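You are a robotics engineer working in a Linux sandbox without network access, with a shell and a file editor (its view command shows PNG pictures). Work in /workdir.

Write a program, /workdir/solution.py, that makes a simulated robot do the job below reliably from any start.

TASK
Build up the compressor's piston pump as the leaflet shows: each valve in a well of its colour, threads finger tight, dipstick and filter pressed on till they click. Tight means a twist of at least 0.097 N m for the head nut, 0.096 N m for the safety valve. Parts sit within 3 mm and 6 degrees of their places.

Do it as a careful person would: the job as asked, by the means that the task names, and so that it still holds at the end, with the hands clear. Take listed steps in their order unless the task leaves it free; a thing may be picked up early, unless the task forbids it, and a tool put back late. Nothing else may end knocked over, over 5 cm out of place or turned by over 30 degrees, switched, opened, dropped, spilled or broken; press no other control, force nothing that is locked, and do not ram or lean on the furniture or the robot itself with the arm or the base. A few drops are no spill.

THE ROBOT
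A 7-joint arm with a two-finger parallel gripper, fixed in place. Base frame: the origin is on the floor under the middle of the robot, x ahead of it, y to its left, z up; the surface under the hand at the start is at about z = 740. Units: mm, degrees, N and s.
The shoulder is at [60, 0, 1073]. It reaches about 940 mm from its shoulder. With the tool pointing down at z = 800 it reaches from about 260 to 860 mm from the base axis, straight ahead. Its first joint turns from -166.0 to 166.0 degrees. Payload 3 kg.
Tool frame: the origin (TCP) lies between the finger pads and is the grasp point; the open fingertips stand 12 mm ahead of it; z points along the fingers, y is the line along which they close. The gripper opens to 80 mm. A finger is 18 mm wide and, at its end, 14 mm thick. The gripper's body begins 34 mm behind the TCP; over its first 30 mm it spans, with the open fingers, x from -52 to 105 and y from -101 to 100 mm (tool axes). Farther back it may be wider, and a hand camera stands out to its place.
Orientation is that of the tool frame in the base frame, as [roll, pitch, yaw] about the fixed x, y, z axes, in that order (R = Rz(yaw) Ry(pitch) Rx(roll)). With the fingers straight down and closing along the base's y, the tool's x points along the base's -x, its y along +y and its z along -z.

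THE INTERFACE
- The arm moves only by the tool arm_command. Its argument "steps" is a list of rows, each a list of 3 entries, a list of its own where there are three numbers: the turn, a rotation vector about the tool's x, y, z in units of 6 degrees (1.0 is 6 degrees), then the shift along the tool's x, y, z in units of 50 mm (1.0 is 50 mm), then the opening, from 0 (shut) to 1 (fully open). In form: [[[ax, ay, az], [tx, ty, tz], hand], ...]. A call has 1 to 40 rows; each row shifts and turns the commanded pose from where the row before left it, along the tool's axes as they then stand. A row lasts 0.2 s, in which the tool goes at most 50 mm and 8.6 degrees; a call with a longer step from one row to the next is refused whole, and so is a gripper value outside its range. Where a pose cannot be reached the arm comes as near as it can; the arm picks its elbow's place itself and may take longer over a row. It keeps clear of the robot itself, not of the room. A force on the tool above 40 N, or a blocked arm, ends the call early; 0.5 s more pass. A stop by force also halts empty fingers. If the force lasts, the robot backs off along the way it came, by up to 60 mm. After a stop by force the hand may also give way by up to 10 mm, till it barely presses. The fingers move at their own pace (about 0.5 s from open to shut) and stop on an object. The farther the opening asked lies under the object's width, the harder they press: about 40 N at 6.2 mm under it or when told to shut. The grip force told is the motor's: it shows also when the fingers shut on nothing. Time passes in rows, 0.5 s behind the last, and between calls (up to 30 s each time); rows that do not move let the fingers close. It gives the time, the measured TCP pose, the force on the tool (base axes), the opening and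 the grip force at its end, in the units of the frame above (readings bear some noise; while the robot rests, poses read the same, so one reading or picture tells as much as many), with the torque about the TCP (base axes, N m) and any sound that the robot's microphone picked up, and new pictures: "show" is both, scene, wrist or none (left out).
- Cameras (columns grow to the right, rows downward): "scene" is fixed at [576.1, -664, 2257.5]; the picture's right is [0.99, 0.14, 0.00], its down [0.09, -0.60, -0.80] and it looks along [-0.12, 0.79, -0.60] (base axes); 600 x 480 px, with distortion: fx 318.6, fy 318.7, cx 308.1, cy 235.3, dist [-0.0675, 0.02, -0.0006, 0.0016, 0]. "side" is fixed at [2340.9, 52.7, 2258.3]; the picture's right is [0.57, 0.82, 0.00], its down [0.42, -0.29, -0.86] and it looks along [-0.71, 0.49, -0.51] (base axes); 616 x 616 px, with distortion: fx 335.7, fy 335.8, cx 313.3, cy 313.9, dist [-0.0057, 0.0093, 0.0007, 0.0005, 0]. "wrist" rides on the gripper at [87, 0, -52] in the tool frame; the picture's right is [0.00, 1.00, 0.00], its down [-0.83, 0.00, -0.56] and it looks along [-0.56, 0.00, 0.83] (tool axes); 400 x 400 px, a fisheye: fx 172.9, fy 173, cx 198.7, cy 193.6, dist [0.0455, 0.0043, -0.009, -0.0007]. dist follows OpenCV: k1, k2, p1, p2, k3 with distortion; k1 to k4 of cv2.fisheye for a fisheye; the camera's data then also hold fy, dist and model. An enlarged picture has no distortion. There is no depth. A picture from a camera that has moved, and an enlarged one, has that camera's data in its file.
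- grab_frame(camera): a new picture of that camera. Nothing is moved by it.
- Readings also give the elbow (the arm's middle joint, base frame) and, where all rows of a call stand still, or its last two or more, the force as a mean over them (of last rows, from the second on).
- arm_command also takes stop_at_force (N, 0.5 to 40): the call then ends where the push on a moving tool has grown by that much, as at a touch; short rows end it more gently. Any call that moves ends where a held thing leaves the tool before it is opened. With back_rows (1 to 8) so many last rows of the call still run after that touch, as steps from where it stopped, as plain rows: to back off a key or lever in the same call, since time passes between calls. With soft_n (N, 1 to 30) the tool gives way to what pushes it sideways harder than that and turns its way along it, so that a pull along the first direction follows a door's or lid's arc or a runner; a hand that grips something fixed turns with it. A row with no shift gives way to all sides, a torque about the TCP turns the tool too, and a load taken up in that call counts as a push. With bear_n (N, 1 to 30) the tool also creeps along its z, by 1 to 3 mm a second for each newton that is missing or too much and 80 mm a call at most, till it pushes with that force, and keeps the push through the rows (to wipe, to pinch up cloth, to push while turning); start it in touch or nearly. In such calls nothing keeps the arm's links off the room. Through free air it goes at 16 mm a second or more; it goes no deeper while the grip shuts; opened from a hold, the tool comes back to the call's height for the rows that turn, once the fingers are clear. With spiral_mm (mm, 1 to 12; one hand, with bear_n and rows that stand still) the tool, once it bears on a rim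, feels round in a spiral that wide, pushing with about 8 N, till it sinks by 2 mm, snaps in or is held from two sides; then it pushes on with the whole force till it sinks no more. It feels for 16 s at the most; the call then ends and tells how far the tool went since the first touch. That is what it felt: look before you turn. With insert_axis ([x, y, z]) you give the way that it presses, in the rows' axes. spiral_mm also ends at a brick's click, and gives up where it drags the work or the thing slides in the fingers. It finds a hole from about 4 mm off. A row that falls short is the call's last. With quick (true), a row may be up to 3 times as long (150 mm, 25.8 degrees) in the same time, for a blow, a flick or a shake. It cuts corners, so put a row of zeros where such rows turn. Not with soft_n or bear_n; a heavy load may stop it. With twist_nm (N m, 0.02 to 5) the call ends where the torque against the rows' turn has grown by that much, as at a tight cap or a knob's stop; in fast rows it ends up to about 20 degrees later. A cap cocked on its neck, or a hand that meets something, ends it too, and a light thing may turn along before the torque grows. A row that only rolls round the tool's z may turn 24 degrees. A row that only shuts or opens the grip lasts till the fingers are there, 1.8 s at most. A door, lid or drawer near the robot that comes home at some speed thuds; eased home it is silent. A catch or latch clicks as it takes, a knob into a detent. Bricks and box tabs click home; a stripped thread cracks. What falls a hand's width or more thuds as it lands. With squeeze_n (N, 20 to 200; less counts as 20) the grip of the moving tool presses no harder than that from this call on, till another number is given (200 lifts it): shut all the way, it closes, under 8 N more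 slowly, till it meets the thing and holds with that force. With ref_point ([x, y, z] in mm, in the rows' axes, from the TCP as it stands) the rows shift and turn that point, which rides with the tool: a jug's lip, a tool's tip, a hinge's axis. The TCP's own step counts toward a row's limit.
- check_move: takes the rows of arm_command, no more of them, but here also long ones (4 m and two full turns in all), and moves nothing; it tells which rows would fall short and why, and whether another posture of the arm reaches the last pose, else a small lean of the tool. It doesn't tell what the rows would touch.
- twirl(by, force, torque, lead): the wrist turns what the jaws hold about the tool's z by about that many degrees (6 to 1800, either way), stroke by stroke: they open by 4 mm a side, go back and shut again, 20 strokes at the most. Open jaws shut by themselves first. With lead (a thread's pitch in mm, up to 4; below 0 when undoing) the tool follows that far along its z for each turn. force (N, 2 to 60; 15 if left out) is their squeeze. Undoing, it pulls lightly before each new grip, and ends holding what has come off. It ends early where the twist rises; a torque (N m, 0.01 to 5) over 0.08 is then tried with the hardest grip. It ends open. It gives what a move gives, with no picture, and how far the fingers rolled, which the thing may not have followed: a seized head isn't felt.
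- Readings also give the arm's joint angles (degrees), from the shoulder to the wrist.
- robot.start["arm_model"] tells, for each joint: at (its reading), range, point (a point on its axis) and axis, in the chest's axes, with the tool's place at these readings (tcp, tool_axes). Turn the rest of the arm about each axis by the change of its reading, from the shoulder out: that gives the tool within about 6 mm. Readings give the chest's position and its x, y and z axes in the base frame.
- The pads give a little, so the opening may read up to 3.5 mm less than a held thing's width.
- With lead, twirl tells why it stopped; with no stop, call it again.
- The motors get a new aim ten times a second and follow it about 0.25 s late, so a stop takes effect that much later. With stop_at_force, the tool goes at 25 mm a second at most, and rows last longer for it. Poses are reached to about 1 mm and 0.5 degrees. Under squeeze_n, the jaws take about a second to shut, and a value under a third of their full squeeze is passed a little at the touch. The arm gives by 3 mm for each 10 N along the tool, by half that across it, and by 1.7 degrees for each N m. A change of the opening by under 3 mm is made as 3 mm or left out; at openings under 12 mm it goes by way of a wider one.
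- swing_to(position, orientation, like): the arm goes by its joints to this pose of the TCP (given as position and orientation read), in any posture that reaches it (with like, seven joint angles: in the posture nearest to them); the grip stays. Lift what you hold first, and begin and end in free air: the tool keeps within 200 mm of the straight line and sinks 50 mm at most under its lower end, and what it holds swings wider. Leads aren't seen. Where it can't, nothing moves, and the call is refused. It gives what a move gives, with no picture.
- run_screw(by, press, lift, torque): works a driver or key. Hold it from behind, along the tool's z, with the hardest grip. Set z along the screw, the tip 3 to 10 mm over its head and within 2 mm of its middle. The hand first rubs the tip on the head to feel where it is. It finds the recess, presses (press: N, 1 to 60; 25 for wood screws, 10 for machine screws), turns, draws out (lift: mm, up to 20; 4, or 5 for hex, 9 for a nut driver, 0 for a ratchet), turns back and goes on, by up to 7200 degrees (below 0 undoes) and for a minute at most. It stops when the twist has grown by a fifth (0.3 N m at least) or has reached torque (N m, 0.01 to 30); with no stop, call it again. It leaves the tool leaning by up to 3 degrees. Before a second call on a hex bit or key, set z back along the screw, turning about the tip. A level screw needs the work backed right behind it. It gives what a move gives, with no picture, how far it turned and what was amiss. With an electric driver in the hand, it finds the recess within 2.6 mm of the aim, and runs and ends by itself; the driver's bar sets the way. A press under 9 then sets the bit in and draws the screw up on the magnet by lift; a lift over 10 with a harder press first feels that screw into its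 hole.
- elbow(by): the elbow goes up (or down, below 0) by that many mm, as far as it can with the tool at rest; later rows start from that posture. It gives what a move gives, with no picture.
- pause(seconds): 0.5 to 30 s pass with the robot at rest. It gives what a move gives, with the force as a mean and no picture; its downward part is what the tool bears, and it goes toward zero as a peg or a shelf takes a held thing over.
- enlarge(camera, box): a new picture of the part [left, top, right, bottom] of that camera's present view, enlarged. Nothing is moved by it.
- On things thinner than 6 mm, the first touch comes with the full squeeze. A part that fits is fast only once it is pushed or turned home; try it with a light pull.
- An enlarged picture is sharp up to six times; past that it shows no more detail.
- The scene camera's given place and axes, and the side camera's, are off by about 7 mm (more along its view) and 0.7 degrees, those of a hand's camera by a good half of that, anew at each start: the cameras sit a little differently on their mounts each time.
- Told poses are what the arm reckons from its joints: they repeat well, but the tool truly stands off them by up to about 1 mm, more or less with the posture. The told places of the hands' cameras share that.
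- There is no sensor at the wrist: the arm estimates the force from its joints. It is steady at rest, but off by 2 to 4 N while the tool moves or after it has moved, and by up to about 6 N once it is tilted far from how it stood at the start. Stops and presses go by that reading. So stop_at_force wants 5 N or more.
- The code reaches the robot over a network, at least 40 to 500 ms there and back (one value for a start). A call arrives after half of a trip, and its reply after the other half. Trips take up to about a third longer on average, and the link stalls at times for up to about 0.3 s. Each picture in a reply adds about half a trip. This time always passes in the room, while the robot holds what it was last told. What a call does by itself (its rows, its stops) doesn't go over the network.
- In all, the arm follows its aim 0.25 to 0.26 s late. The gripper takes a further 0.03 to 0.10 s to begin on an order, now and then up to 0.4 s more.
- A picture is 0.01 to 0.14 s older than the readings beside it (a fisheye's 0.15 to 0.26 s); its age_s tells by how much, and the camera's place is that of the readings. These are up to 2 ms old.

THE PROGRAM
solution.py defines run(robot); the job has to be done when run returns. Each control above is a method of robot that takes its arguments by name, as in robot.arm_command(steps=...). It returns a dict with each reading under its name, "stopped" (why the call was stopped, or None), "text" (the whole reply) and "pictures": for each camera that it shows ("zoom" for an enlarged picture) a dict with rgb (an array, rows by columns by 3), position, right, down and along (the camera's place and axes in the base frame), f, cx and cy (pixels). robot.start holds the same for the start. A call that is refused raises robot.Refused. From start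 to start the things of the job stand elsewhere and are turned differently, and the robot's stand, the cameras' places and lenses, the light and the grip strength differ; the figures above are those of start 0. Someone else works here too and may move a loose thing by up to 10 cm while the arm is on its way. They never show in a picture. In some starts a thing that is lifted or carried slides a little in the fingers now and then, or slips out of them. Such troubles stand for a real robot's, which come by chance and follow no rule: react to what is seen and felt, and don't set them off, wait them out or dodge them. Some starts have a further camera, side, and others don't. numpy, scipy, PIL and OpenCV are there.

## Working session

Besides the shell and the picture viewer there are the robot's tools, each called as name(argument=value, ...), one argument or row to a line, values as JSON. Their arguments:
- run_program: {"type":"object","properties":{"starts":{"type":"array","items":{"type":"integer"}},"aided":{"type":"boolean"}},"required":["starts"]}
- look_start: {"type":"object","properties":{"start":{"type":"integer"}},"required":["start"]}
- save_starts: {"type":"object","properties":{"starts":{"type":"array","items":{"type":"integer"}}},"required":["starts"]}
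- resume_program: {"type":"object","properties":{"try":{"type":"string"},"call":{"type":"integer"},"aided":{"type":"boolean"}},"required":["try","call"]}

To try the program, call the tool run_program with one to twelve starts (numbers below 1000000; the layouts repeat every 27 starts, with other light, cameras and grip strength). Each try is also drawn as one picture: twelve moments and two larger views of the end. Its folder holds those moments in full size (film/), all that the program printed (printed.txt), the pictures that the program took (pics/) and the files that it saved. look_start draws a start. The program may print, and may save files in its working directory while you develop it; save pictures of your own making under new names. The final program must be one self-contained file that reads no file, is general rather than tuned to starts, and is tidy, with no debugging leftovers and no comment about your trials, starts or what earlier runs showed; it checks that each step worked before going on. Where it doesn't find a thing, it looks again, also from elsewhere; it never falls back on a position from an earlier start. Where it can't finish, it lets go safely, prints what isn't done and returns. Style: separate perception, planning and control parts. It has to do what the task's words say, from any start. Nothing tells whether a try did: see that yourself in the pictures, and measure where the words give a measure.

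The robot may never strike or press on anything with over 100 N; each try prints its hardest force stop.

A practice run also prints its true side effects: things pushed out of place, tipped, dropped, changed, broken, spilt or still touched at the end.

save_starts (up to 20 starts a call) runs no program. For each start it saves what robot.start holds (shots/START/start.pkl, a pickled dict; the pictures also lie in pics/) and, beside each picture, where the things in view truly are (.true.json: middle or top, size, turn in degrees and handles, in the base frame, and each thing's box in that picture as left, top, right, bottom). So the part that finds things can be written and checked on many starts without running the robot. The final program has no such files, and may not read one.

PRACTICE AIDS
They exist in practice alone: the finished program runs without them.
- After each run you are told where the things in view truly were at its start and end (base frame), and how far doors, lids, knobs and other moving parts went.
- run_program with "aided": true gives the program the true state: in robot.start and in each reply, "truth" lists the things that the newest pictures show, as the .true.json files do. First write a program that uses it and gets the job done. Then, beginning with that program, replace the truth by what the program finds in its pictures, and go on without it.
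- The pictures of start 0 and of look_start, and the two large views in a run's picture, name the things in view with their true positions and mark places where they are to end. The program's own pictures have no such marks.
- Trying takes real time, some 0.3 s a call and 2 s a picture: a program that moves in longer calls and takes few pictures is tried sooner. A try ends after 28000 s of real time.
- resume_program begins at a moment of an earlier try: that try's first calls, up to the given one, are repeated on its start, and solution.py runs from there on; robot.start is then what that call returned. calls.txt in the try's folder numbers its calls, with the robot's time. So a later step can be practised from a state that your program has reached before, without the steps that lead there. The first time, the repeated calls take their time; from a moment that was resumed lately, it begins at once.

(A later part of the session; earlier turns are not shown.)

View /workdir/view/b.png

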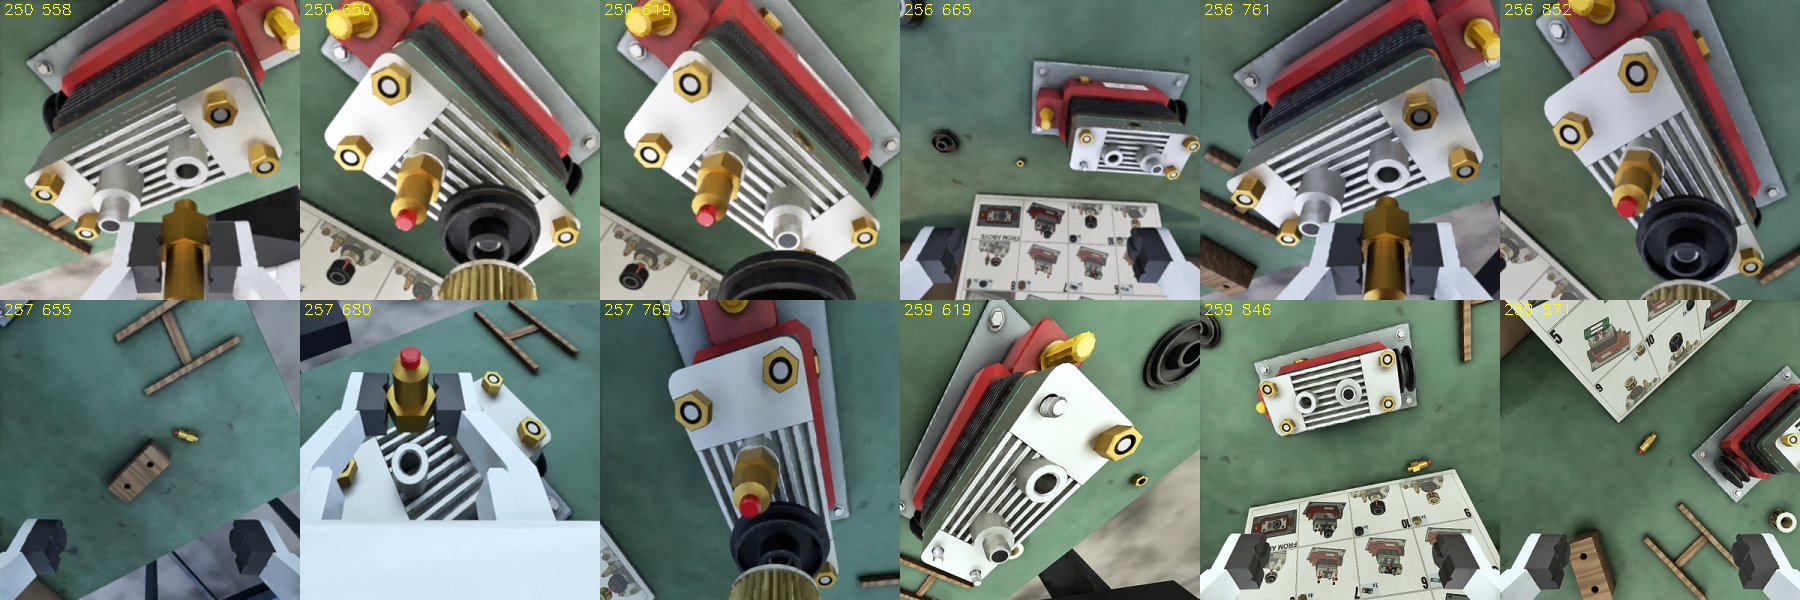

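View /workdir/view/a.png

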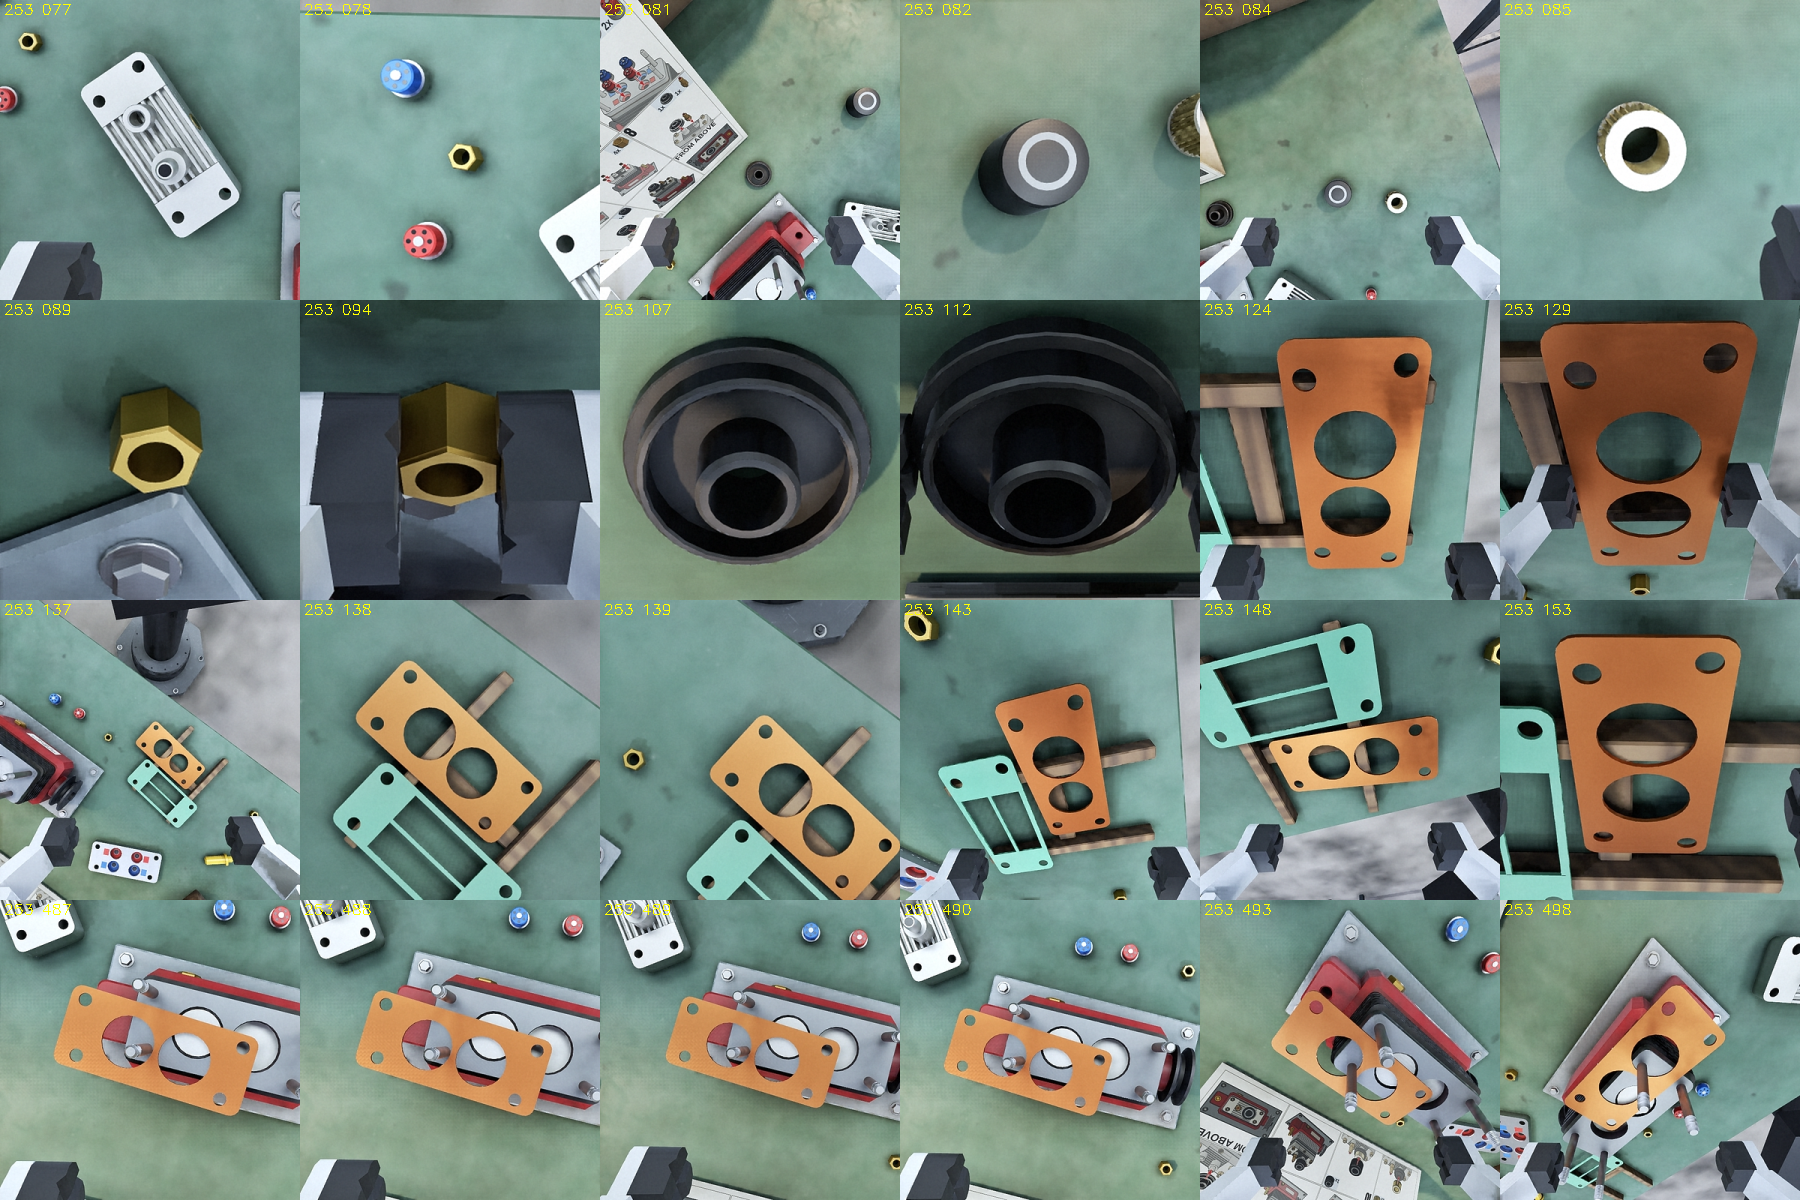

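```bash
cd /workdir; ls; md5sum solution.py final_v5.py; wc -l solution.py src/*; cat dev/final.sh; ls tries | tail -20
```

```text
dev
diag.txt
final_v1.py
final_v2.py
final_v3.py
final_v4.py
final_v5.py
m205.png
m218.png
pics
runs
shots
solution.py
src
src_old1
src_old10
src_old11
src_old12
src_old13
src_old2
src_old3
src_old4
src_old5
src_old6
src_old7
src_old8
src_old9
start0
view
43779ee5f871bd284da1d440c1bb1d06  solution.py
43779ee5f871bd284da1d440c1bb1d06  final_v5.py
  2534 solution.py
   105 src/a_geometry.py
   181 src/b_shapes.py
   114 src/c_models.py
   133 src/c_q_kinds.py
   211 src/d_perception.py
   116 src/d_spot.py
   199 src/d_z_scene.py
   612 src/e_planning.py
   212 src/f_control.py
   228 src/g_scout.py
   229 src/h_hand.py
   201 src/i_job.py
  5075 total
#!/bin/bash
# the final solution.py: src without the diagnostic tags
cd /workdir; cat src/*.py | grep -v "^ *tag('" > solution.py; python -c "import ast;ast.parse(open('/workdir/solution.py').read())"ls: cannot access 'tries': No such file or directory
```

```bash
cd /workdir; ls runs | tail -30; ls dev; grep -n -i -E "start [0-9]|trial|debug|earlier run|truth|open\(|np\.save|imwrite|pickle|TODO|tag\(" solution.py | head -20; python -m pyflakes solution.py 2>&1 | head
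```

```text
062_start65
063_start237
063_start238
063_start239
063_start241
063_start242
063_start243
063_start244
063_start245
063_start246
063_start247
063_start248
063_start249
064_start249
065_start218
065_start239
065_start242
065_start249
066_start250
066_start251
066_start252
066_start253
066_start254
066_start255
066_start256
066_start257
066_start258
066_start259
066_start260
066_start261
ags.py
bad
base0.py
bench.py
bench1.txt
blk.py
build.sh
cal2.pkl
chk.py
clk.py
cmp.py
col.py
covers.pkl
cv.py
cw.py
d2.py
d3.py
d4.py
det.py
det2.pkl
det2.py
dg.sh
drops.py
e1.py
e2.py
e3.py
e4.py
e5.py
far.py
fast.py
final.sh
fit0.py
fitsall.pkl
fp.py
fp2.py
fs.py
hm.py
ins.py
insp.py
lay.pkl
lf.py
lg.py
lib.py
m1.npy
m1.py
m2.py
m3.py
m4.py
mkdet.py
mklay.py
mkscenes.py
mkstate.py
mo.py
mo1.pkl
mo2.pkl
mont.py
mos.py
ms.py
mv.py
n1.py
n2.py
n3.py
n4.py
n5.py
n6.py
n7.py
n8.py
nb.py
nd.py
nu.py
nw.py
ov.py
plan.py
plan2.py
plan3.py
pq.py
pq2.py
probe.py
prof.py
rich.py
rp.py
s1.py
s2.py
s3.py
sc.py
scenes.pkl
scenes2.pkl
sheet.py
slips.py
state.py
stops.py
sub.py
sv.py
sv2.py
t1.py
t2.py
t3.py
t4.py
t5.py
t6.py
t7.py
t8.py
t9.py
table.py
tools.py
tr.py
tw.py
tw2.pkl
tw2.py
tw3.py
upto.py
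v.py
va.py
vb.py
vf.py
w.py
w2.py
w3.py
w4.py
w5.py
we.py
we2.py
why.py
wire.py
wr.py
wrapper.py
x0.py
x1.py
x10.py
x11.py
x12.py
x13.py
x14.py
x2.py
x3.py
x4.py
x5.py
x6.py
x7.py
x8.py
x9.py
xa.py
xbase.py
xd.py
xf.py
xg.py
xh.py
xi.py
xr.py
xv.py
903:        def is_open(points):
1987:        def is_open(look, points):
2236:    def open(self, width, squeeze=200):
2241:        self.open(self.grasp.width + 2 * gap)
2263:        self.open(2)
2301:            self.open(wide, self.FINGER_TIGHT)
2307:            self.open(wide, self.FINGER_TIGHT)
2404:            hand.open(max(hand.grasp.width, arm.opening) + 6)
2512:            self.hand.open(step.fitting[0].width + 2 * step.gap)
python3.13: No module named pyflakes
```

```bash
cd /workdir; cat src/h_hand.py src/i_job.py
```

```text
class Hand:
    """Takes parts, and lays, presses or screws them into their seats."""

    TRIES = [(0, 0), (0, 0), (0.7, 0), (-0.7, 0), (0, 0.7), (0, -0.7)]
    PITCH = 1.25
    HARDEST_PUSH = 32.0
    FINGER_TIGHT = 45.0  # the squeeze with which threads are turned

    def __init__(self, arm, eye, scene, planner):
        self.arm, self.eye, self.scene, self.planner = arm, eye, scene, planner
        self.part = self.grasp = self.held = None
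        self.goal = None  # the pose that the hand has last gone for

    def take(self, part, plan, squeeze):
        """Looks at a part from close by, grips it and lifts it."""
        arm, grasp = self.arm, plan.grasp
        part.pose, self.grasp = plan.source, grasp
        self.goal = grasp.at(part)
        arm.rise()
        arm.opening_aim = min(grasp.opening, FULL_OPENING)
        arm.travel(self.goal.shifted(48 * Z))
        picture = self.eye.look(part.corners(), 12)
        pose, agreement = part.measure([picture], 4, 6, self.scene.bodies(part))
        if agreement < 0.42:
            raise Missing("it is not where it was")
        part.pose = pose
        tool = grasp.at(part)
        if part.check_ends([picture]) or self.planner.rate(tool, grasp.opening, part, least=0.3) is None:
            raise Trouble("it has to be taken another way")
        self.reach_for(offset(tool, 0.7 * arm.lag(picture.tool)))
        arm.set_opening(0, squeeze)
        self.part, self.held = part, grasp.hold(part)
        if not arm.holds(grasp.width):
            raise Missing("the fingers did not get it")
        self.scene.replace(UNSEEN)
        arm.move(arm.aim.shifted(12 * Z), step=6)
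        self.look_at_held(1.0)

    def reach_for(self, aim):
        """Brings the open fingers down round a part, and notes what they meet on the way."""
        arm = self.arm
        is_thin = self.grasp.floor == 0  # the fingertips then feel their way to what it lies on
        if arm.follow([aim.shifted(35 * Z), aim.shifted(3 * is_thin * Z)], step=4, rest=2, stop_at_force=10):
            if arm.pose.p[2] > aim.p[2] + 2.5:
                tips = arm.pose @ dots([0], np.array([-1, 1]) * (arm.opening / 2 + 7), FINGERTIP)
                self.scene.fixtures += [Body(UNSEEN, Pose(tip)) for tip in tips]
                raise Lost("something is in the way of the fingers")
        elif is_thin:
            arm.follow([aim.shifted(-5 * Z)], step=0.5, rest=1, stop_at_force=6)
            arm.follow([arm.aim.shifted(-1.2 * Z)], rest=1)

    def carry(self, target):
        """Takes the held part, at a moderate pace, to somewhere over a pose."""
        goal = target @ self.held.inverse()
        way = self.planner.carrying(self.arm.aim, goal, self.part, self.held, self.grasp.width)
        if way and self.arm.can_follow(way[1:]):
            self.arm.move(*way[1:], step=20, degrees=8.5)
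        else:
            self.arm.travel(goal.shifted(45 * Z))

    def look_at_held(self, reach):
        """Measures how the part sits between the fingers. Returns the tool's pose."""
        part, others = self.part, self.scene.bodies(self.part)
        if not self.arm.holds(self.grasp.width):
            raise Lost("it slipped out of the fingers")
        picture = self.eye.look(Body(part.shape, self.arm.pose @ self.held).corners(), 8)
        turns = (0, 30) if part.kind.period == 60 else (0,)
        guesses = [Body(part.shape, picture.tool @ self.held @ Pose.level((0, 0, 0), spin)) for spin in turns]
        for reach in (reach, 2.5, 5):
            spread = np.array([min(3 * reach, 10), 0.5, min(5 * reach, 14), 1, 5 * reach, 1])
            pose, agreement = max((locate(guess, [picture], spread, others, picture.tool) for guess in guesses),
                                  key=lambda fit: fit[1])
            if agreement > 0.5:
                self.held = picture.tool.inverse() @ pose
                return picture.tool
        raise Trouble("it cannot be made out between the fingers")

    def look_at_host(self):
        """How far the pump's top layer shows to be off its known place, with the arm as it stands."""
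        host = [self.scene.pump, *[part for part in self.scene.fitted if part.kind.period == 360]][-1]
        top = self.scene.pump.pose @ dots((-66, 66), (-28, 28), host.pose.p[2] - self.scene.pump.pose.p[2] + 20)
        picture = self.eye.look(top, 4)
        others = [*self.scene.bodies(self.part), Body(self.part.shape, picture.tool @ self.held)]
        others.remove(host)
        pose, agreement = refine(host, [picture], (1, 1, 1, 0, 0, 0.5), others)
        tag('host', off=pose.p - host.pose.p, agreement=agreement)
        return (pose.p - host.pose.p) * (1, 1, 0) * (agreement > 0.6 and apart(pose.p, host.pose.p) < 2.5)

    def line_up(self, target, entry):
        """Brings the held part just over its entry. Returns the aim that takes it to the target."""
        lags = []
        for height, reach in ((10, 1.0), (4, 0.4)):
            aim = offset(target @ self.held.inverse(), np.mean(lags or [np.zeros(6)], axis=0))
            self.arm.follow([aim.shifted((entry + height) * Z)], step=5, rest=2, stop_at_force=12)
            lags.append(self.arm.lag(self.look_at_held(reach)))
        return offset(target @ self.held.inverse(), np.mean(lags, axis=0))

    def height_over(self, target):
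        return (self.arm.pose @ self.held).p[2] - target.p[2]

    def insert(self, step, target):
        """Lowers the held part into its seat, and tries again a little aside where it catches."""
        arm, entry, rest = self.arm, step.entry, step.rest
        self.goal = target.shifted(rest * Z) @ self.held.inverse()
        self.carry(target.shifted((entry + 10) * Z))
        if entry < 15:
            target = target.shifted(self.look_at_host())
        for x, y in self.TRIES:
            aim = self.line_up(target.shifted((x, y, 0)), entry)
            if not self.planner.rate(target.shifted(rest * Z) @ self.held.inverse(), self.grasp.width, self.part, -1.5):
                raise Trouble("it has slid too far in the fingers")
            arm.sounds = ""
            if not arm.follow([aim.shifted(max(rest, entry - 4) * Z)], step=1, rest=1, stop_at_force=8):
                arm.follow([aim.shifted(rest * Z)], step=2.5 if entry > 20 else 1, rest=2,
                           stop_at_force=14 if step.finish == "press" else 8)
            self.look_at_held(0.6)
            if self.height_over(target) < rest + step.sinks and apart((arm.pose @ self.held).p, target.p) < 2.5:
                return
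            arm.move(arm.aim.shifted((entry + 30 - self.height_over(target)) * Z), step=8)
        raise Trouble("it does not go into its seat")

    def is_caught(self, step, seat):
        """Draws the held part out of its seat if it is in there. Returns whether it would not come."""
        arm = self.arm
        return (np.linalg.norm((arm.pose @ self.held).p - seat.p) < step.entry + 2
                and arm.follow([arm.aim.shifted(15 * Z)], step=3, rest=1, stop_at_force=25))

    def open(self, width, squeeze=200):
        self.part = None
        self.arm.set_opening(width, squeeze)

    def let_go(self, gap):
        self.open(self.grasp.width + 2 * gap)
        self.arm.move(self.arm.aim.shifted(55 * Z), step=12)

    def set_down(self, target):
        """Brings the held part to a pose on the bench, or just over it, and lets go."""
        tool = target @ self.held.inverse()
        self.carry(target)
        self.arm.follow([tool.shifted(6 * Z)], step=5, rest=1, stop_at_force=10)
        self.arm.follow([tool], step=2, rest=2, stop_at_force=8)
        self.part.pose = target
        self.let_go(5.5)

    def set_down_here(self):
        """Lowers the held part till it touches whatever is under it, and lets go."""
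        height = Body(self.part.shape, self.arm.pose @ self.held).bottom - self.scene.level
        self.arm.follow([self.arm.pose.shifted(-height * Z)], step=5, rest=1, stop_at_force=8)
        self.let_go(5.5)

    def nudge(self, nudge):
        """Moves a part along with the fingers together."""
        arm, self.goal = self.arm, nudge.tool
        arm.rise()
        self.open(2)
        arm.travel(nudge.tool.shifted(25 * Z))
        arm.follow([nudge.tool.shifted(-8 * nudge.bears * Z)], step=1.5, rest=1, stop_at_force=6)
        if nudge.bears:
            arm.follow([arm.aim.shifted(-3.5 * Z)], step=1, rest=1)
        arm.follow([arm.aim.shifted(nudge.shift)], step=3, rest=1, stop_at_force=25 if nudge.bears else 14)
        self.scene.replace(UNSEEN)
        arm.move(arm.aim.shifted(3 * Z - 3 * unit(nudge.shift)), arm.aim.shifted(30 * Z), step=10)

    def press(self):
        """Pushes the held part down ever harder till it clicks."""
        arm, start = self.arm, self.arm.aim
        for depth in np.arange(1.5, 26, 1.5):
            if arm.has_heard_a_click or arm.force[2] > self.HARDEST_PUSH:
                break
            if arm.follow([start.shifted(-depth * Z)]) or arm.is_leaning:
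                break
        arm.follow([Pose(np.r_[start.p[:2], arm.pose.p[2]], start.R)], step=5, rest=2)
        tag('press', clicked=arm.has_heard_a_click, depth=depth)
        if not arm.has_heard_a_click:
            raise Trouble("it does not click home")

    def screw(self, step, target, height):
        """Turns a part down its thread from this height, stroke by stroke, and then tightens it."""
        arm, wide = self.arm, step.fitting[0].width + 2 * step.gap
        first, span = self.planner.stroke(step, target) or (None, 0)
        if first is None:
            raise OutOfReach("there is no room to turn it")
        is_poised = self.part is not None and arm.aim.angle_to(first) < 6
        lag = arm.lag(arm.pose) * (1, 1, 0, 1, 1, 0) * is_poised

        def at(angle, turned):
            lift = max(0.0, height - SCREW_LIFT - self.PITCH * turned / 360)
            return offset(first.nudged([0, 0, -lift, 0, 0, angle]), lag)

        if is_poised:
            pivot = Pose(target.p)
            arm.follow([pivot @ Pose.level(-0.4 * k * Z, -20 * k) @ pivot.inverse() @ arm.aim
                        for k in (1, 2, 3)], rest=1)
            self.open(wide, self.FINGER_TIGHT)
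            arm.move(at(0, 0), degrees=ROLL)
        else:
            if self.part:
                self.let_go(step.gap)
            arm.rise()
            self.open(wide, self.FINGER_TIGHT)
            arm.travel(at(0, 0).shifted(25 * Z))
            arm.follow([at(0, 0)], step=4, rest=2, stop_at_force=10)
        for turned in range(span, int(360 * step.turns * height / step.rest) + 1, span):
            arm.stroke(at(span, turned), span, wide)
        twists = [0.0]
        while min(twists[-2:]) < step.twist and len(twists) < 20:
            twists.append(self.tighten([at(angle, np.inf) for angle in range(0, 61, 15)], step))
            tag('tight', twist=twists[-1])
        arm.move(arm.aim.shifted(55 * Z), step=12)
        if min(twists[-2:]) < step.twist:
            raise Trouble("it does not get tight")

    def tighten(self, poses, step):
        """Rolls the shut fingers through these poses. Returns the twist that the hexagon bore, in N m.

        A hexagon that stays behind forces the jaws apart, and its corners then have a known lever.
        """
        arm, width, widths, grips = self.arm, step.fitting[0].width, [], []
        arm.opening_aim = 0
        for pose in poses:
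            arm.follow([pose], degrees=ROLL, rest=2)
            widths.append(arm.opening)
            grips.append(arm.reply["finger_force"])
        arm.set_opening(width + 2 * step.gap, self.FINGER_TIGHT)
        arm.move(poses[0], degrees=ROLL)
        lever = 0.7 * width / np.sqrt(3)
        return lever * min(grips[1:]) / 1000 if np.ptp(widths[1:]) > 0.06 * width else 0.0


# ======================================================================================
# The job
# ======================================================================================

class Job:
    """Goes through the leaflet's steps, and checks each before the next."""

    ROUNDS = 30

    def __init__(self, robot):
        self.scene, self.arm = Scene(), Arm(robot)
        self.eye, self.planner = Eye(robot, self.arm), Planner(self.arm.kinematics, self.scene)
        self.scout = Scout(self.arm, self.eye, self.scene, self.planner)
        self.hand = Hand(self.arm, self.eye, self.scene, self.planner)
        self.steps = leaflet_steps()
        self.part = None  # the part that is being worked on
        self.missed = None  # the kinds that have to be searched for, and where to begin

    def run(self):
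        self.scout.find_pump()
        self.scout.search(BENCH_KINDS)
        for part, step in self.planner.awkward(self.steps):
            self.persist(step, functools.partial(self.clear_out, part, part.middle))
        valve_steps = [step for step in self.steps if step.kind.shape is VALVE]
        while self.steps:
            for step in valve_steps if self.steps[0].kind is MINT_KIND else ():
                self.review(step)
            self.persist(self.steps[0], self.fit)
            self.steps.pop(0)

    def review(self, step):
        """Checks a part once more before it is covered, and fits it anew if it has left its seat."""
        part = min(self.scene.fitted, key=lambda part: np.linalg.norm(part.pose.p - self.seat_of(step).p))
        self.scene.fitted.remove(part)
        self.scene.loose.append(part)
        self.steps.insert(0, step)
        self.persist(step, self.fit)
        self.steps.pop(0)

    def persist(self, step, action):
        """Repeats an action for a step till it says that it is done, and mends what goes wrong."""
        self.planner.letdowns.clear()
        for _ in range(self.ROUNDS):
            self.hand.goal = None
            try:
                if self.hand.part:
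                    self.put_down(step)
                elif self.missed:
                    self.scout.search(*self.missed, self.levels(step))
                    self.missed = None
                elif action(step):
                    return
            except Trouble as trouble:
                print(f"The {step.kind.name}: {trouble}.")
                if self.hand.goal and type(trouble) is not Lost:
                    self.planner.letdowns.append(self.hand.goal)
                if isinstance(trouble, Missing):
                    self.scout.misses.append(self.part)
                if isinstance(trouble, Lost) and self.part in self.scene.loose:
                    self.lose()
        raise Unfinished(f"the {step.kind.name} could not be fitted")

    def lose(self):
        """Gives up the present part's place, and has it searched for where it was last."""
        arm, hand = self.arm, self.hand
        self.scene.forget(self.part)
        self.missed = ([self.part.kind], arm.pose.p if hand.part else self.part.middle)
        if arm.opening_aim == 0:
            hand.open(max(hand.grasp.width, arm.opening) + 6)

    def seat_of(self, step):
        return self.scene.pump.pose @ Pose(step.seat)

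    def levels(self, step):
        """The heights on the pump at which a step's part may come to lie."""
        tops = [part.pose.p[2] + 2 * part.shape.solids[0].half[2]
                for part in self.scene.fitted if part.kind.period == 360]
        deck = self.scene.pump.pose.p[2]
        levels = [self.seat_of(step).p[2] + step.kind.shape.low[2] + 3, max([deck, *tops]),
                  deck + STUD_TOP, deck + SHELF, deck + OIL_HOLE[2]]
        return [level for k, level in enumerate(levels) if all(abs(level - other) > 8 for other in levels[:k])]

    def clear_out(self, part, place, step):
        """Moves a part from its place to a better one while the pump is still low, if that can be done."""
        plan = part in self.scene.loose and apart(part.middle, place) < 10 and self.planner.moving(part, step)
        if plan:
            self.part = part
            self.hand.take(part, plan, step.squeeze)
        return not plan

    def put_down(self, step):
        hand, part, seat = self.hand, self.hand.part, self.seat_of(step)
        if hand.is_caught(step, seat):
            part.pose = seat.shifted(step.rest * Z)
            hand.let_go(step.gap)
            return
        target = self.planner.placing(self.arm.aim, part, hand.held, hand.grasp, step, seat)
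        if target is None:
            raise Unfinished(f"there is no place to put the {part.kind.name} down")
        hand.set_down(target)
        if rests_so(part.kind, target, self.scene.level):
            part.pose = target.shifted((self.scene.level - part.bottom) * Z)
        else:
            self.lose()

    def fit(self, step):
        """Takes a step's part a stage further. Returns whether it then sits as it should."""
        hand, seat = self.hand, self.seat_of(step)
        if not self.scene.of_kind(step.kind):
            self.scene.strayed.add(step.kind)
            self.scout.search([step.kind])
        parts = sorted(self.scene.of_kind(step.kind), key=lambda part: abs(radius_of(part.pose.p) - 550))
        if not parts:
            raise Unfinished(f"no {step.kind.name} was found")
        self.part = min(parts, key=lambda part: step.height_in(seat, part.pose))
        height = step.height_in(seat, self.part.pose)
        if step.finish == "screw" and height < step.rest + 2:
            self.screw(step, seat, min(height, step.rest))
        elif step.finish != "lay" or height > SEATED:
            self.part, plan = self.choose(parts, step, seat)
            if plan is None:
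                self.draw_clear()
                return False
            hand.take(self.part, plan, step.squeeze)
            if plan.target is None:
                return False
            _, target = self.planner.seating(step, seat, self.part, plan.grasp.width, hand.held)
            self.seat(step, target or plan.target)
        if not self.scout.inspect(self.part, step, seat) and step.finish == "lay":
            raise Lost("it cannot be made out in its place")
        if step.height_in(seat, self.part.pose) > SEATED:
            raise Trouble("it does not sit in its place")
        self.scene.loose.remove(self.part)
        self.scene.fitted.append(self.part)
        return True

    def choose(self, parts, step, seat):
        """One of these parts and a plan for it, if possible one that takes it straight to its seat.

        One that lies on top of the pump comes first, since it is in the others' way.
        """
        parts = [part for part in parts if part.middle[2] > self.scene.pump.pose.p[2]] or parts
        for planning in (functools.partial(self.planner.fitting, seat=seat), self.planner.moving):
            for part in parts:
                plan = planning(part, step)
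                if plan:
                    return part, plan
        return parts[0], None

    def draw_clear(self):
        nudge = self.planner.nudging(self.part)
        if nudge is None:
            self.planner.letdowns.clear()
            self.scene.replace(UNSEEN)
            raise Missing("the hand cannot get at it")
        self.hand.nudge(nudge)
        self.planner.letdowns.append(nudge.tool)
        self.part.pose = self.part.pose.shifted(0.7 * nudge.shift)
        self.lose()

    def seat(self, step, target):
        """Brings the held part into its seat, finishes it as its step says, and lets go."""
        self.hand.insert(step, target)
        self.part.pose = target
        if step.finish == "screw":
            self.screw(step, target, step.rest)
            return
        if step.finish == "press":
            self.hand.press()
        self.hand.let_go(step.gap)

    def screw(self, step, target, height):
        self.part.pose = target
        try:
            self.hand.screw(step, target, height)
        except Trouble as trouble:
            self.hand.open(step.fitting[0].width + 2 * step.gap)
            is_there = self.scout.look_round_seat(self.part, step)
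            raise (Trouble if is_there else Lost)(str(trouble)) from None

    def stand_down(self):
        """Puts down what the hand may hold, and leaves it high over the bench."""
        hand = self.hand
        for action in (lambda: hand.part and self.put_down(self.steps[0]),
                       lambda: hand.part and hand.set_down_here(), self.arm.rise):
            try:
                action()
            except (Trouble, Unfinished) as trouble:
                print(f"While standing down: {trouble}.")


def run(robot):
    job = Job(robot)
    try:
        job.run()
    except (Trouble, Unfinished, robot.Refused) as trouble:
        print(f"Stopped: {trouble}.")
        print("Not done:", ", ".join(step.kind.name for step in job.steps))
    job.stand_down()
```

```bash
cd /workdir; ls runs/066_start253 | head; cat runs/066_start253/printed.txt | head -80; wc -l runs/066_start253/calls.txt; cat dev/build.sh; cat dev/wrapper.py
```

```text
calls.txt
film
film.png
pics
printed.txt
solution.py
The copper gasket: it slipped out of the fingers.
The copper gasket: it is not where it was.
The copper gasket: it slipped out of the fingers.
The copper gasket: it slipped out of the fingers.
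The copper gasket: it slipped out of the fingers.
The copper gasket: it slipped out of the fingers.
The copper gasket: it slipped out of the fingers.
The copper gasket: it slipped out of the fingers.
The copper gasket: it slipped out of the fingers.
The copper gasket: it slipped out of the fingers.
The copper gasket: it slipped out of the fingers.
The copper gasket: it slipped out of the fingers.
The copper gasket: it slipped out of the fingers.
The copper gasket: it slipped out of the fingers.
Stopped: the copper gasket could not be fitted.
Not done: copper gasket, dipstick, valve plate, blue valve, blue valve, red valve, red valve, head gasket, cylinder head, head nut, head nut, head nut, head nut, safety valve, filter base, filter element, filter cover
446 runs/066_start253/calls.txt
#!/bin/bash
# build.sh [extra files]: dev build of solution.py
cd /workdir; cat src/*.py "$@" dev/wrapper.py > solution.py; python -c "import ast;ast.parse(open('/workdir/solution.py').read())"


# ---------------- development wrapper (not part of the final program) ----------------
import pickle as _pickle, time as _time, traceback as _tb
np.set_printoptions(precision=2,suppress=True,linewidth=200)
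class _Tap:
    def __init__(s, robot):
        s._r=robot; s.last_truth=None; s.start=robot.start; s.Refused=robot.Refused; s.log=[]; s.n=0; s.truth={}; s.pics=[]; s.notes=[]
        s.log.append(dict(name='start',args={},reply=s._strip(robot.start)))
    def _strip(s,r):
        if r.get('truth') is not None: s.last_truth=r['truth']
        r=dict(r); r['pictures']={c:{k:v for k,v in p.items() if k!='rgb'} for c,p in r.get('pictures',{}).items()}; return r
    def __getattr__(s,name):
        f=getattr(s._r,name)
        def call(**kw):
            s.n+=1
            try: r=f(**kw)
            except s.Refused as e:
                s.log.append(dict(name=name,args=kw,refused=str(e))); raise
            s.log.append(dict(name=name,args=kw,reply=s._strip(r),real=_time.time())); return r
        return call
_zoom=Eye.zoom
def _tapped_zoom(self,box):
    p=_zoom(self,box); p.n=TAP.n
    TAP.log[-1]['pic']=dict(tool=(p.tool.p,p.tool.R),mount=(self.mount.p,self.mount.R),opening=self.arm.opening); return p
Eye.zoom=_tapped_zoom
def tag(_t,**kw): TAP.log[-1].setdefault("tags",[]).append((_t,kw))
_run=run
TAP=None
def run(robot):
    global TAP
    TAP=_Tap(robot); t=_time.process_time()
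    try: _run(TAP)
    finally:
        _pickle.dump(TAP.log,open('log.pkl','wb')); print('cpu %.0f s, %d calls'%(_time.process_time()-t,TAP.n))
_DIAG=open('diag.txt','w') if __name__!='offline' else None
def diag(*a):
    c=[e for e in TAP.log if 'clock' in e.get('reply',{})][-1]['reply']['clock']
    print(f'[{TAP.n} {c:.0f}s]',*a,file=_DIAG,flush=True)
_tag0=tag
def tag(_t,**kw):
    _tag0(_t,**kw)
    if _t in('press','inspect','tight','pumpag','host'): diag('   ',_t,*[f'{k}={np.round(np.float64(v),2)}' for k,v in kw.items()])
def _wrap(cls,name,after):
    f=getattr(cls,name)
    def g(self,*a,**k):
        t=_time.process_time()
        try: r=f(self,*a,**k)
        except Exception as e:
            if not getattr(e,'told',0): diag('   !!',name,repr(e)); e.told=1
            raise
        after(self,r,_time.process_time()-t,*a,**k); return r
    setattr(cls,name,g)
def _p6(p): return np.round(np.r_[p.p,turn_vector(p.R)],1)
_locate=locate
def locate(body,pictures,*a,**k):
    r=_locate(body,pictures,*a,**k); global _LAST; _LAST=r
    TAP.log[pictures[-1].n].setdefault('fits',[]).append(([n for n,v in globals().items() if v is body.shape][:1],(body.pose.p,body.pose.R),(r[0].p,r[0].R),r[1])); return r
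_wrap(Scout,'measure_pump',lambda s,r,t,*a:diag('pump',r,s.scene.pump and (s.scene.pump.pose.p,round(s.scene.pump.pose.yaw,1)),'mount',s.eye.mount.p))
_tag1=tag
def tag(_t,**kw):
    _tag1(_t,**kw)
    if _t=='confirm': diag('  seen' if kw['fit']>Scout.SURE else '  doubt',kw['kind'],'%.2f %.2f'%(kw['wide'],kw['fit']),kw['at'].round())
_wrap(Scout,'take_in',lambda s,r,t,fit,thing,view:thing and thing.kind in s.scene.strayed and diag('  stray',thing.kind.name,'%.2f'%fit,thing.middle.round(1),'tilt %.0f'%thing.pose.tilt,_truth(thing)))
def _truth(thing):
    T=[t for t in getattr(TAP,'last_truth',None) or [] if t['name'].split()[-1]==thing.kind.name.split()[-1]]
    t=min(T,key=lambda t:np.linalg.norm(t['centre']-thing.middle),default=None); return t and ('true',t['centre'],t['tilt'])
_wrap(Scout,'search',lambda s,r,t,*a,**k:(diag('searched; lacks',[k.name for k in BENCH_KINDS if s.scene.lacks(k)],'cpu %.0f'%t),_tag0('scene',things=[(o.kind.name,o.pose.p,o.pose.R) for o in s.scene.loose]+[('block2',o.pose.p,o.pose.R) for o in s.scene.fixtures if o.shape is BLOCK],pump=(s.scene.pump.pose.p,s.scene.pump.pose.R),bench=np.packbits(s.scene.bench))))
def _lean(g): return round(float(Pose(axes=g.pose.R@fingers_down(0).T).tilt))
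def _g(g): return 'lean %d'%_lean(g),g.pose.p,'w %d roll %d skew %d rake %d floor %.1f'%(g.width,g.roll,g.skew,g.rake,g.floor)
_wrap(Planner,'nudging',lambda s,r,t,part:diag('NUDGE',r and ('top' if r.bears else 'side',(r.tool.p-part.middle).round(),round(180-r.tool.tilt),r.shift.round()),'cpu %.0f'%t))
_wrap(Hand,'nudge',lambda s,r,t,*a:diag('    dragged',[(np.round(e['reply']['ft_force']).tolist(),(e['reply']['stopped'] or '')[:60]) for e in TAP.log[-4:-1] if 'reply' in e]))
_wrap(Job,'choose',lambda s,r,t,parts,step,seat:r[1] and diag(step.kind.name.upper(),'direct' if r[1].target else 'MOVE','r %.0f'%radius_of(r[0].pose.p),*_g(r[1].grasp),'cpu %.0f'%t))
_wrap(Hand,'take',lambda s,r,t,part,plan,sq:diag('    took ag %.2f'%_LAST[1],'off',(plan.source.inverse()@part.pose).p.round(1),'op',s.arm.opening))
_wrap(Hand,'look_at_held',lambda s,r,t,reach:(diag('      held',_p6(s.grasp.pose@s.held),'%.2f'%_LAST[1],'lag',s.arm.lag(r)[:3].round(1),'F',s.arm.force.round(),(s.arm.reply['stopped'] or '')[:12])))
_wrap(Hand,'insert',lambda s,r,t,step,target,*a:diag('    in at',_p6(target.inverse()@s.arm.pose@s.held)))
_wrap(Hand,'screw',lambda s,r,t,*a:diag('    screwed'))
_wrap(Hand,'set_down',lambda s,r,t,target:diag('    set down',target.p.round(),'tilt %.0f'%target.tilt))
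_wrap(Job,'run',lambda s,r,t,*a:diag('DONE'))
_wrap(Job,'fit',lambda *a:None)
_wrap(Job,'lose',lambda s,r,t:diag('   lost at',s.missed[1].round(),'pump frame',(s.scene.pump.pose.inverse()@s.missed[1]).round()))
_wrap(Planner,'moving',lambda s,r,t,part,*a:diag('moving',part.kind.name,'r %.0f'%radius_of(part.pose.p),*(_g(r.grasp) if r else [None]),'cpu %.0f'%t))
_wrap(Planner,'carrying',lambda s,r,t,start,goal,*a:diag('    way',r and (len(r),[int(p.p[2]-740) for p in r[::3]]),'cpu %.1f'%t))
_wrap(Hand,'carry',lambda s,r,t,*a:diag('    carried; q',s.arm.reply['joint angles']))
def _blk(s,r,t,thing,view):
    if thing.kind is SAFETY_KIND:
        b=[o for o in s.scene.fixtures if o.shape is BLOCK]; T=[t for t in getattr(TAP,'last_truth',None) or [] if t['name']=='drilled block']
        b and diag('  block',b[0].middle.round(),round(b[0].pose.yaw),T and (T[0]['centre'],T[0]['yaw']))
_wrap(Scout,'accept',_blk)
_wrap(Thing,'check_ends',lambda s,r,t,*a:r and diag('   turned over ->',round(s.pose.tilt),_truth(s)))
```

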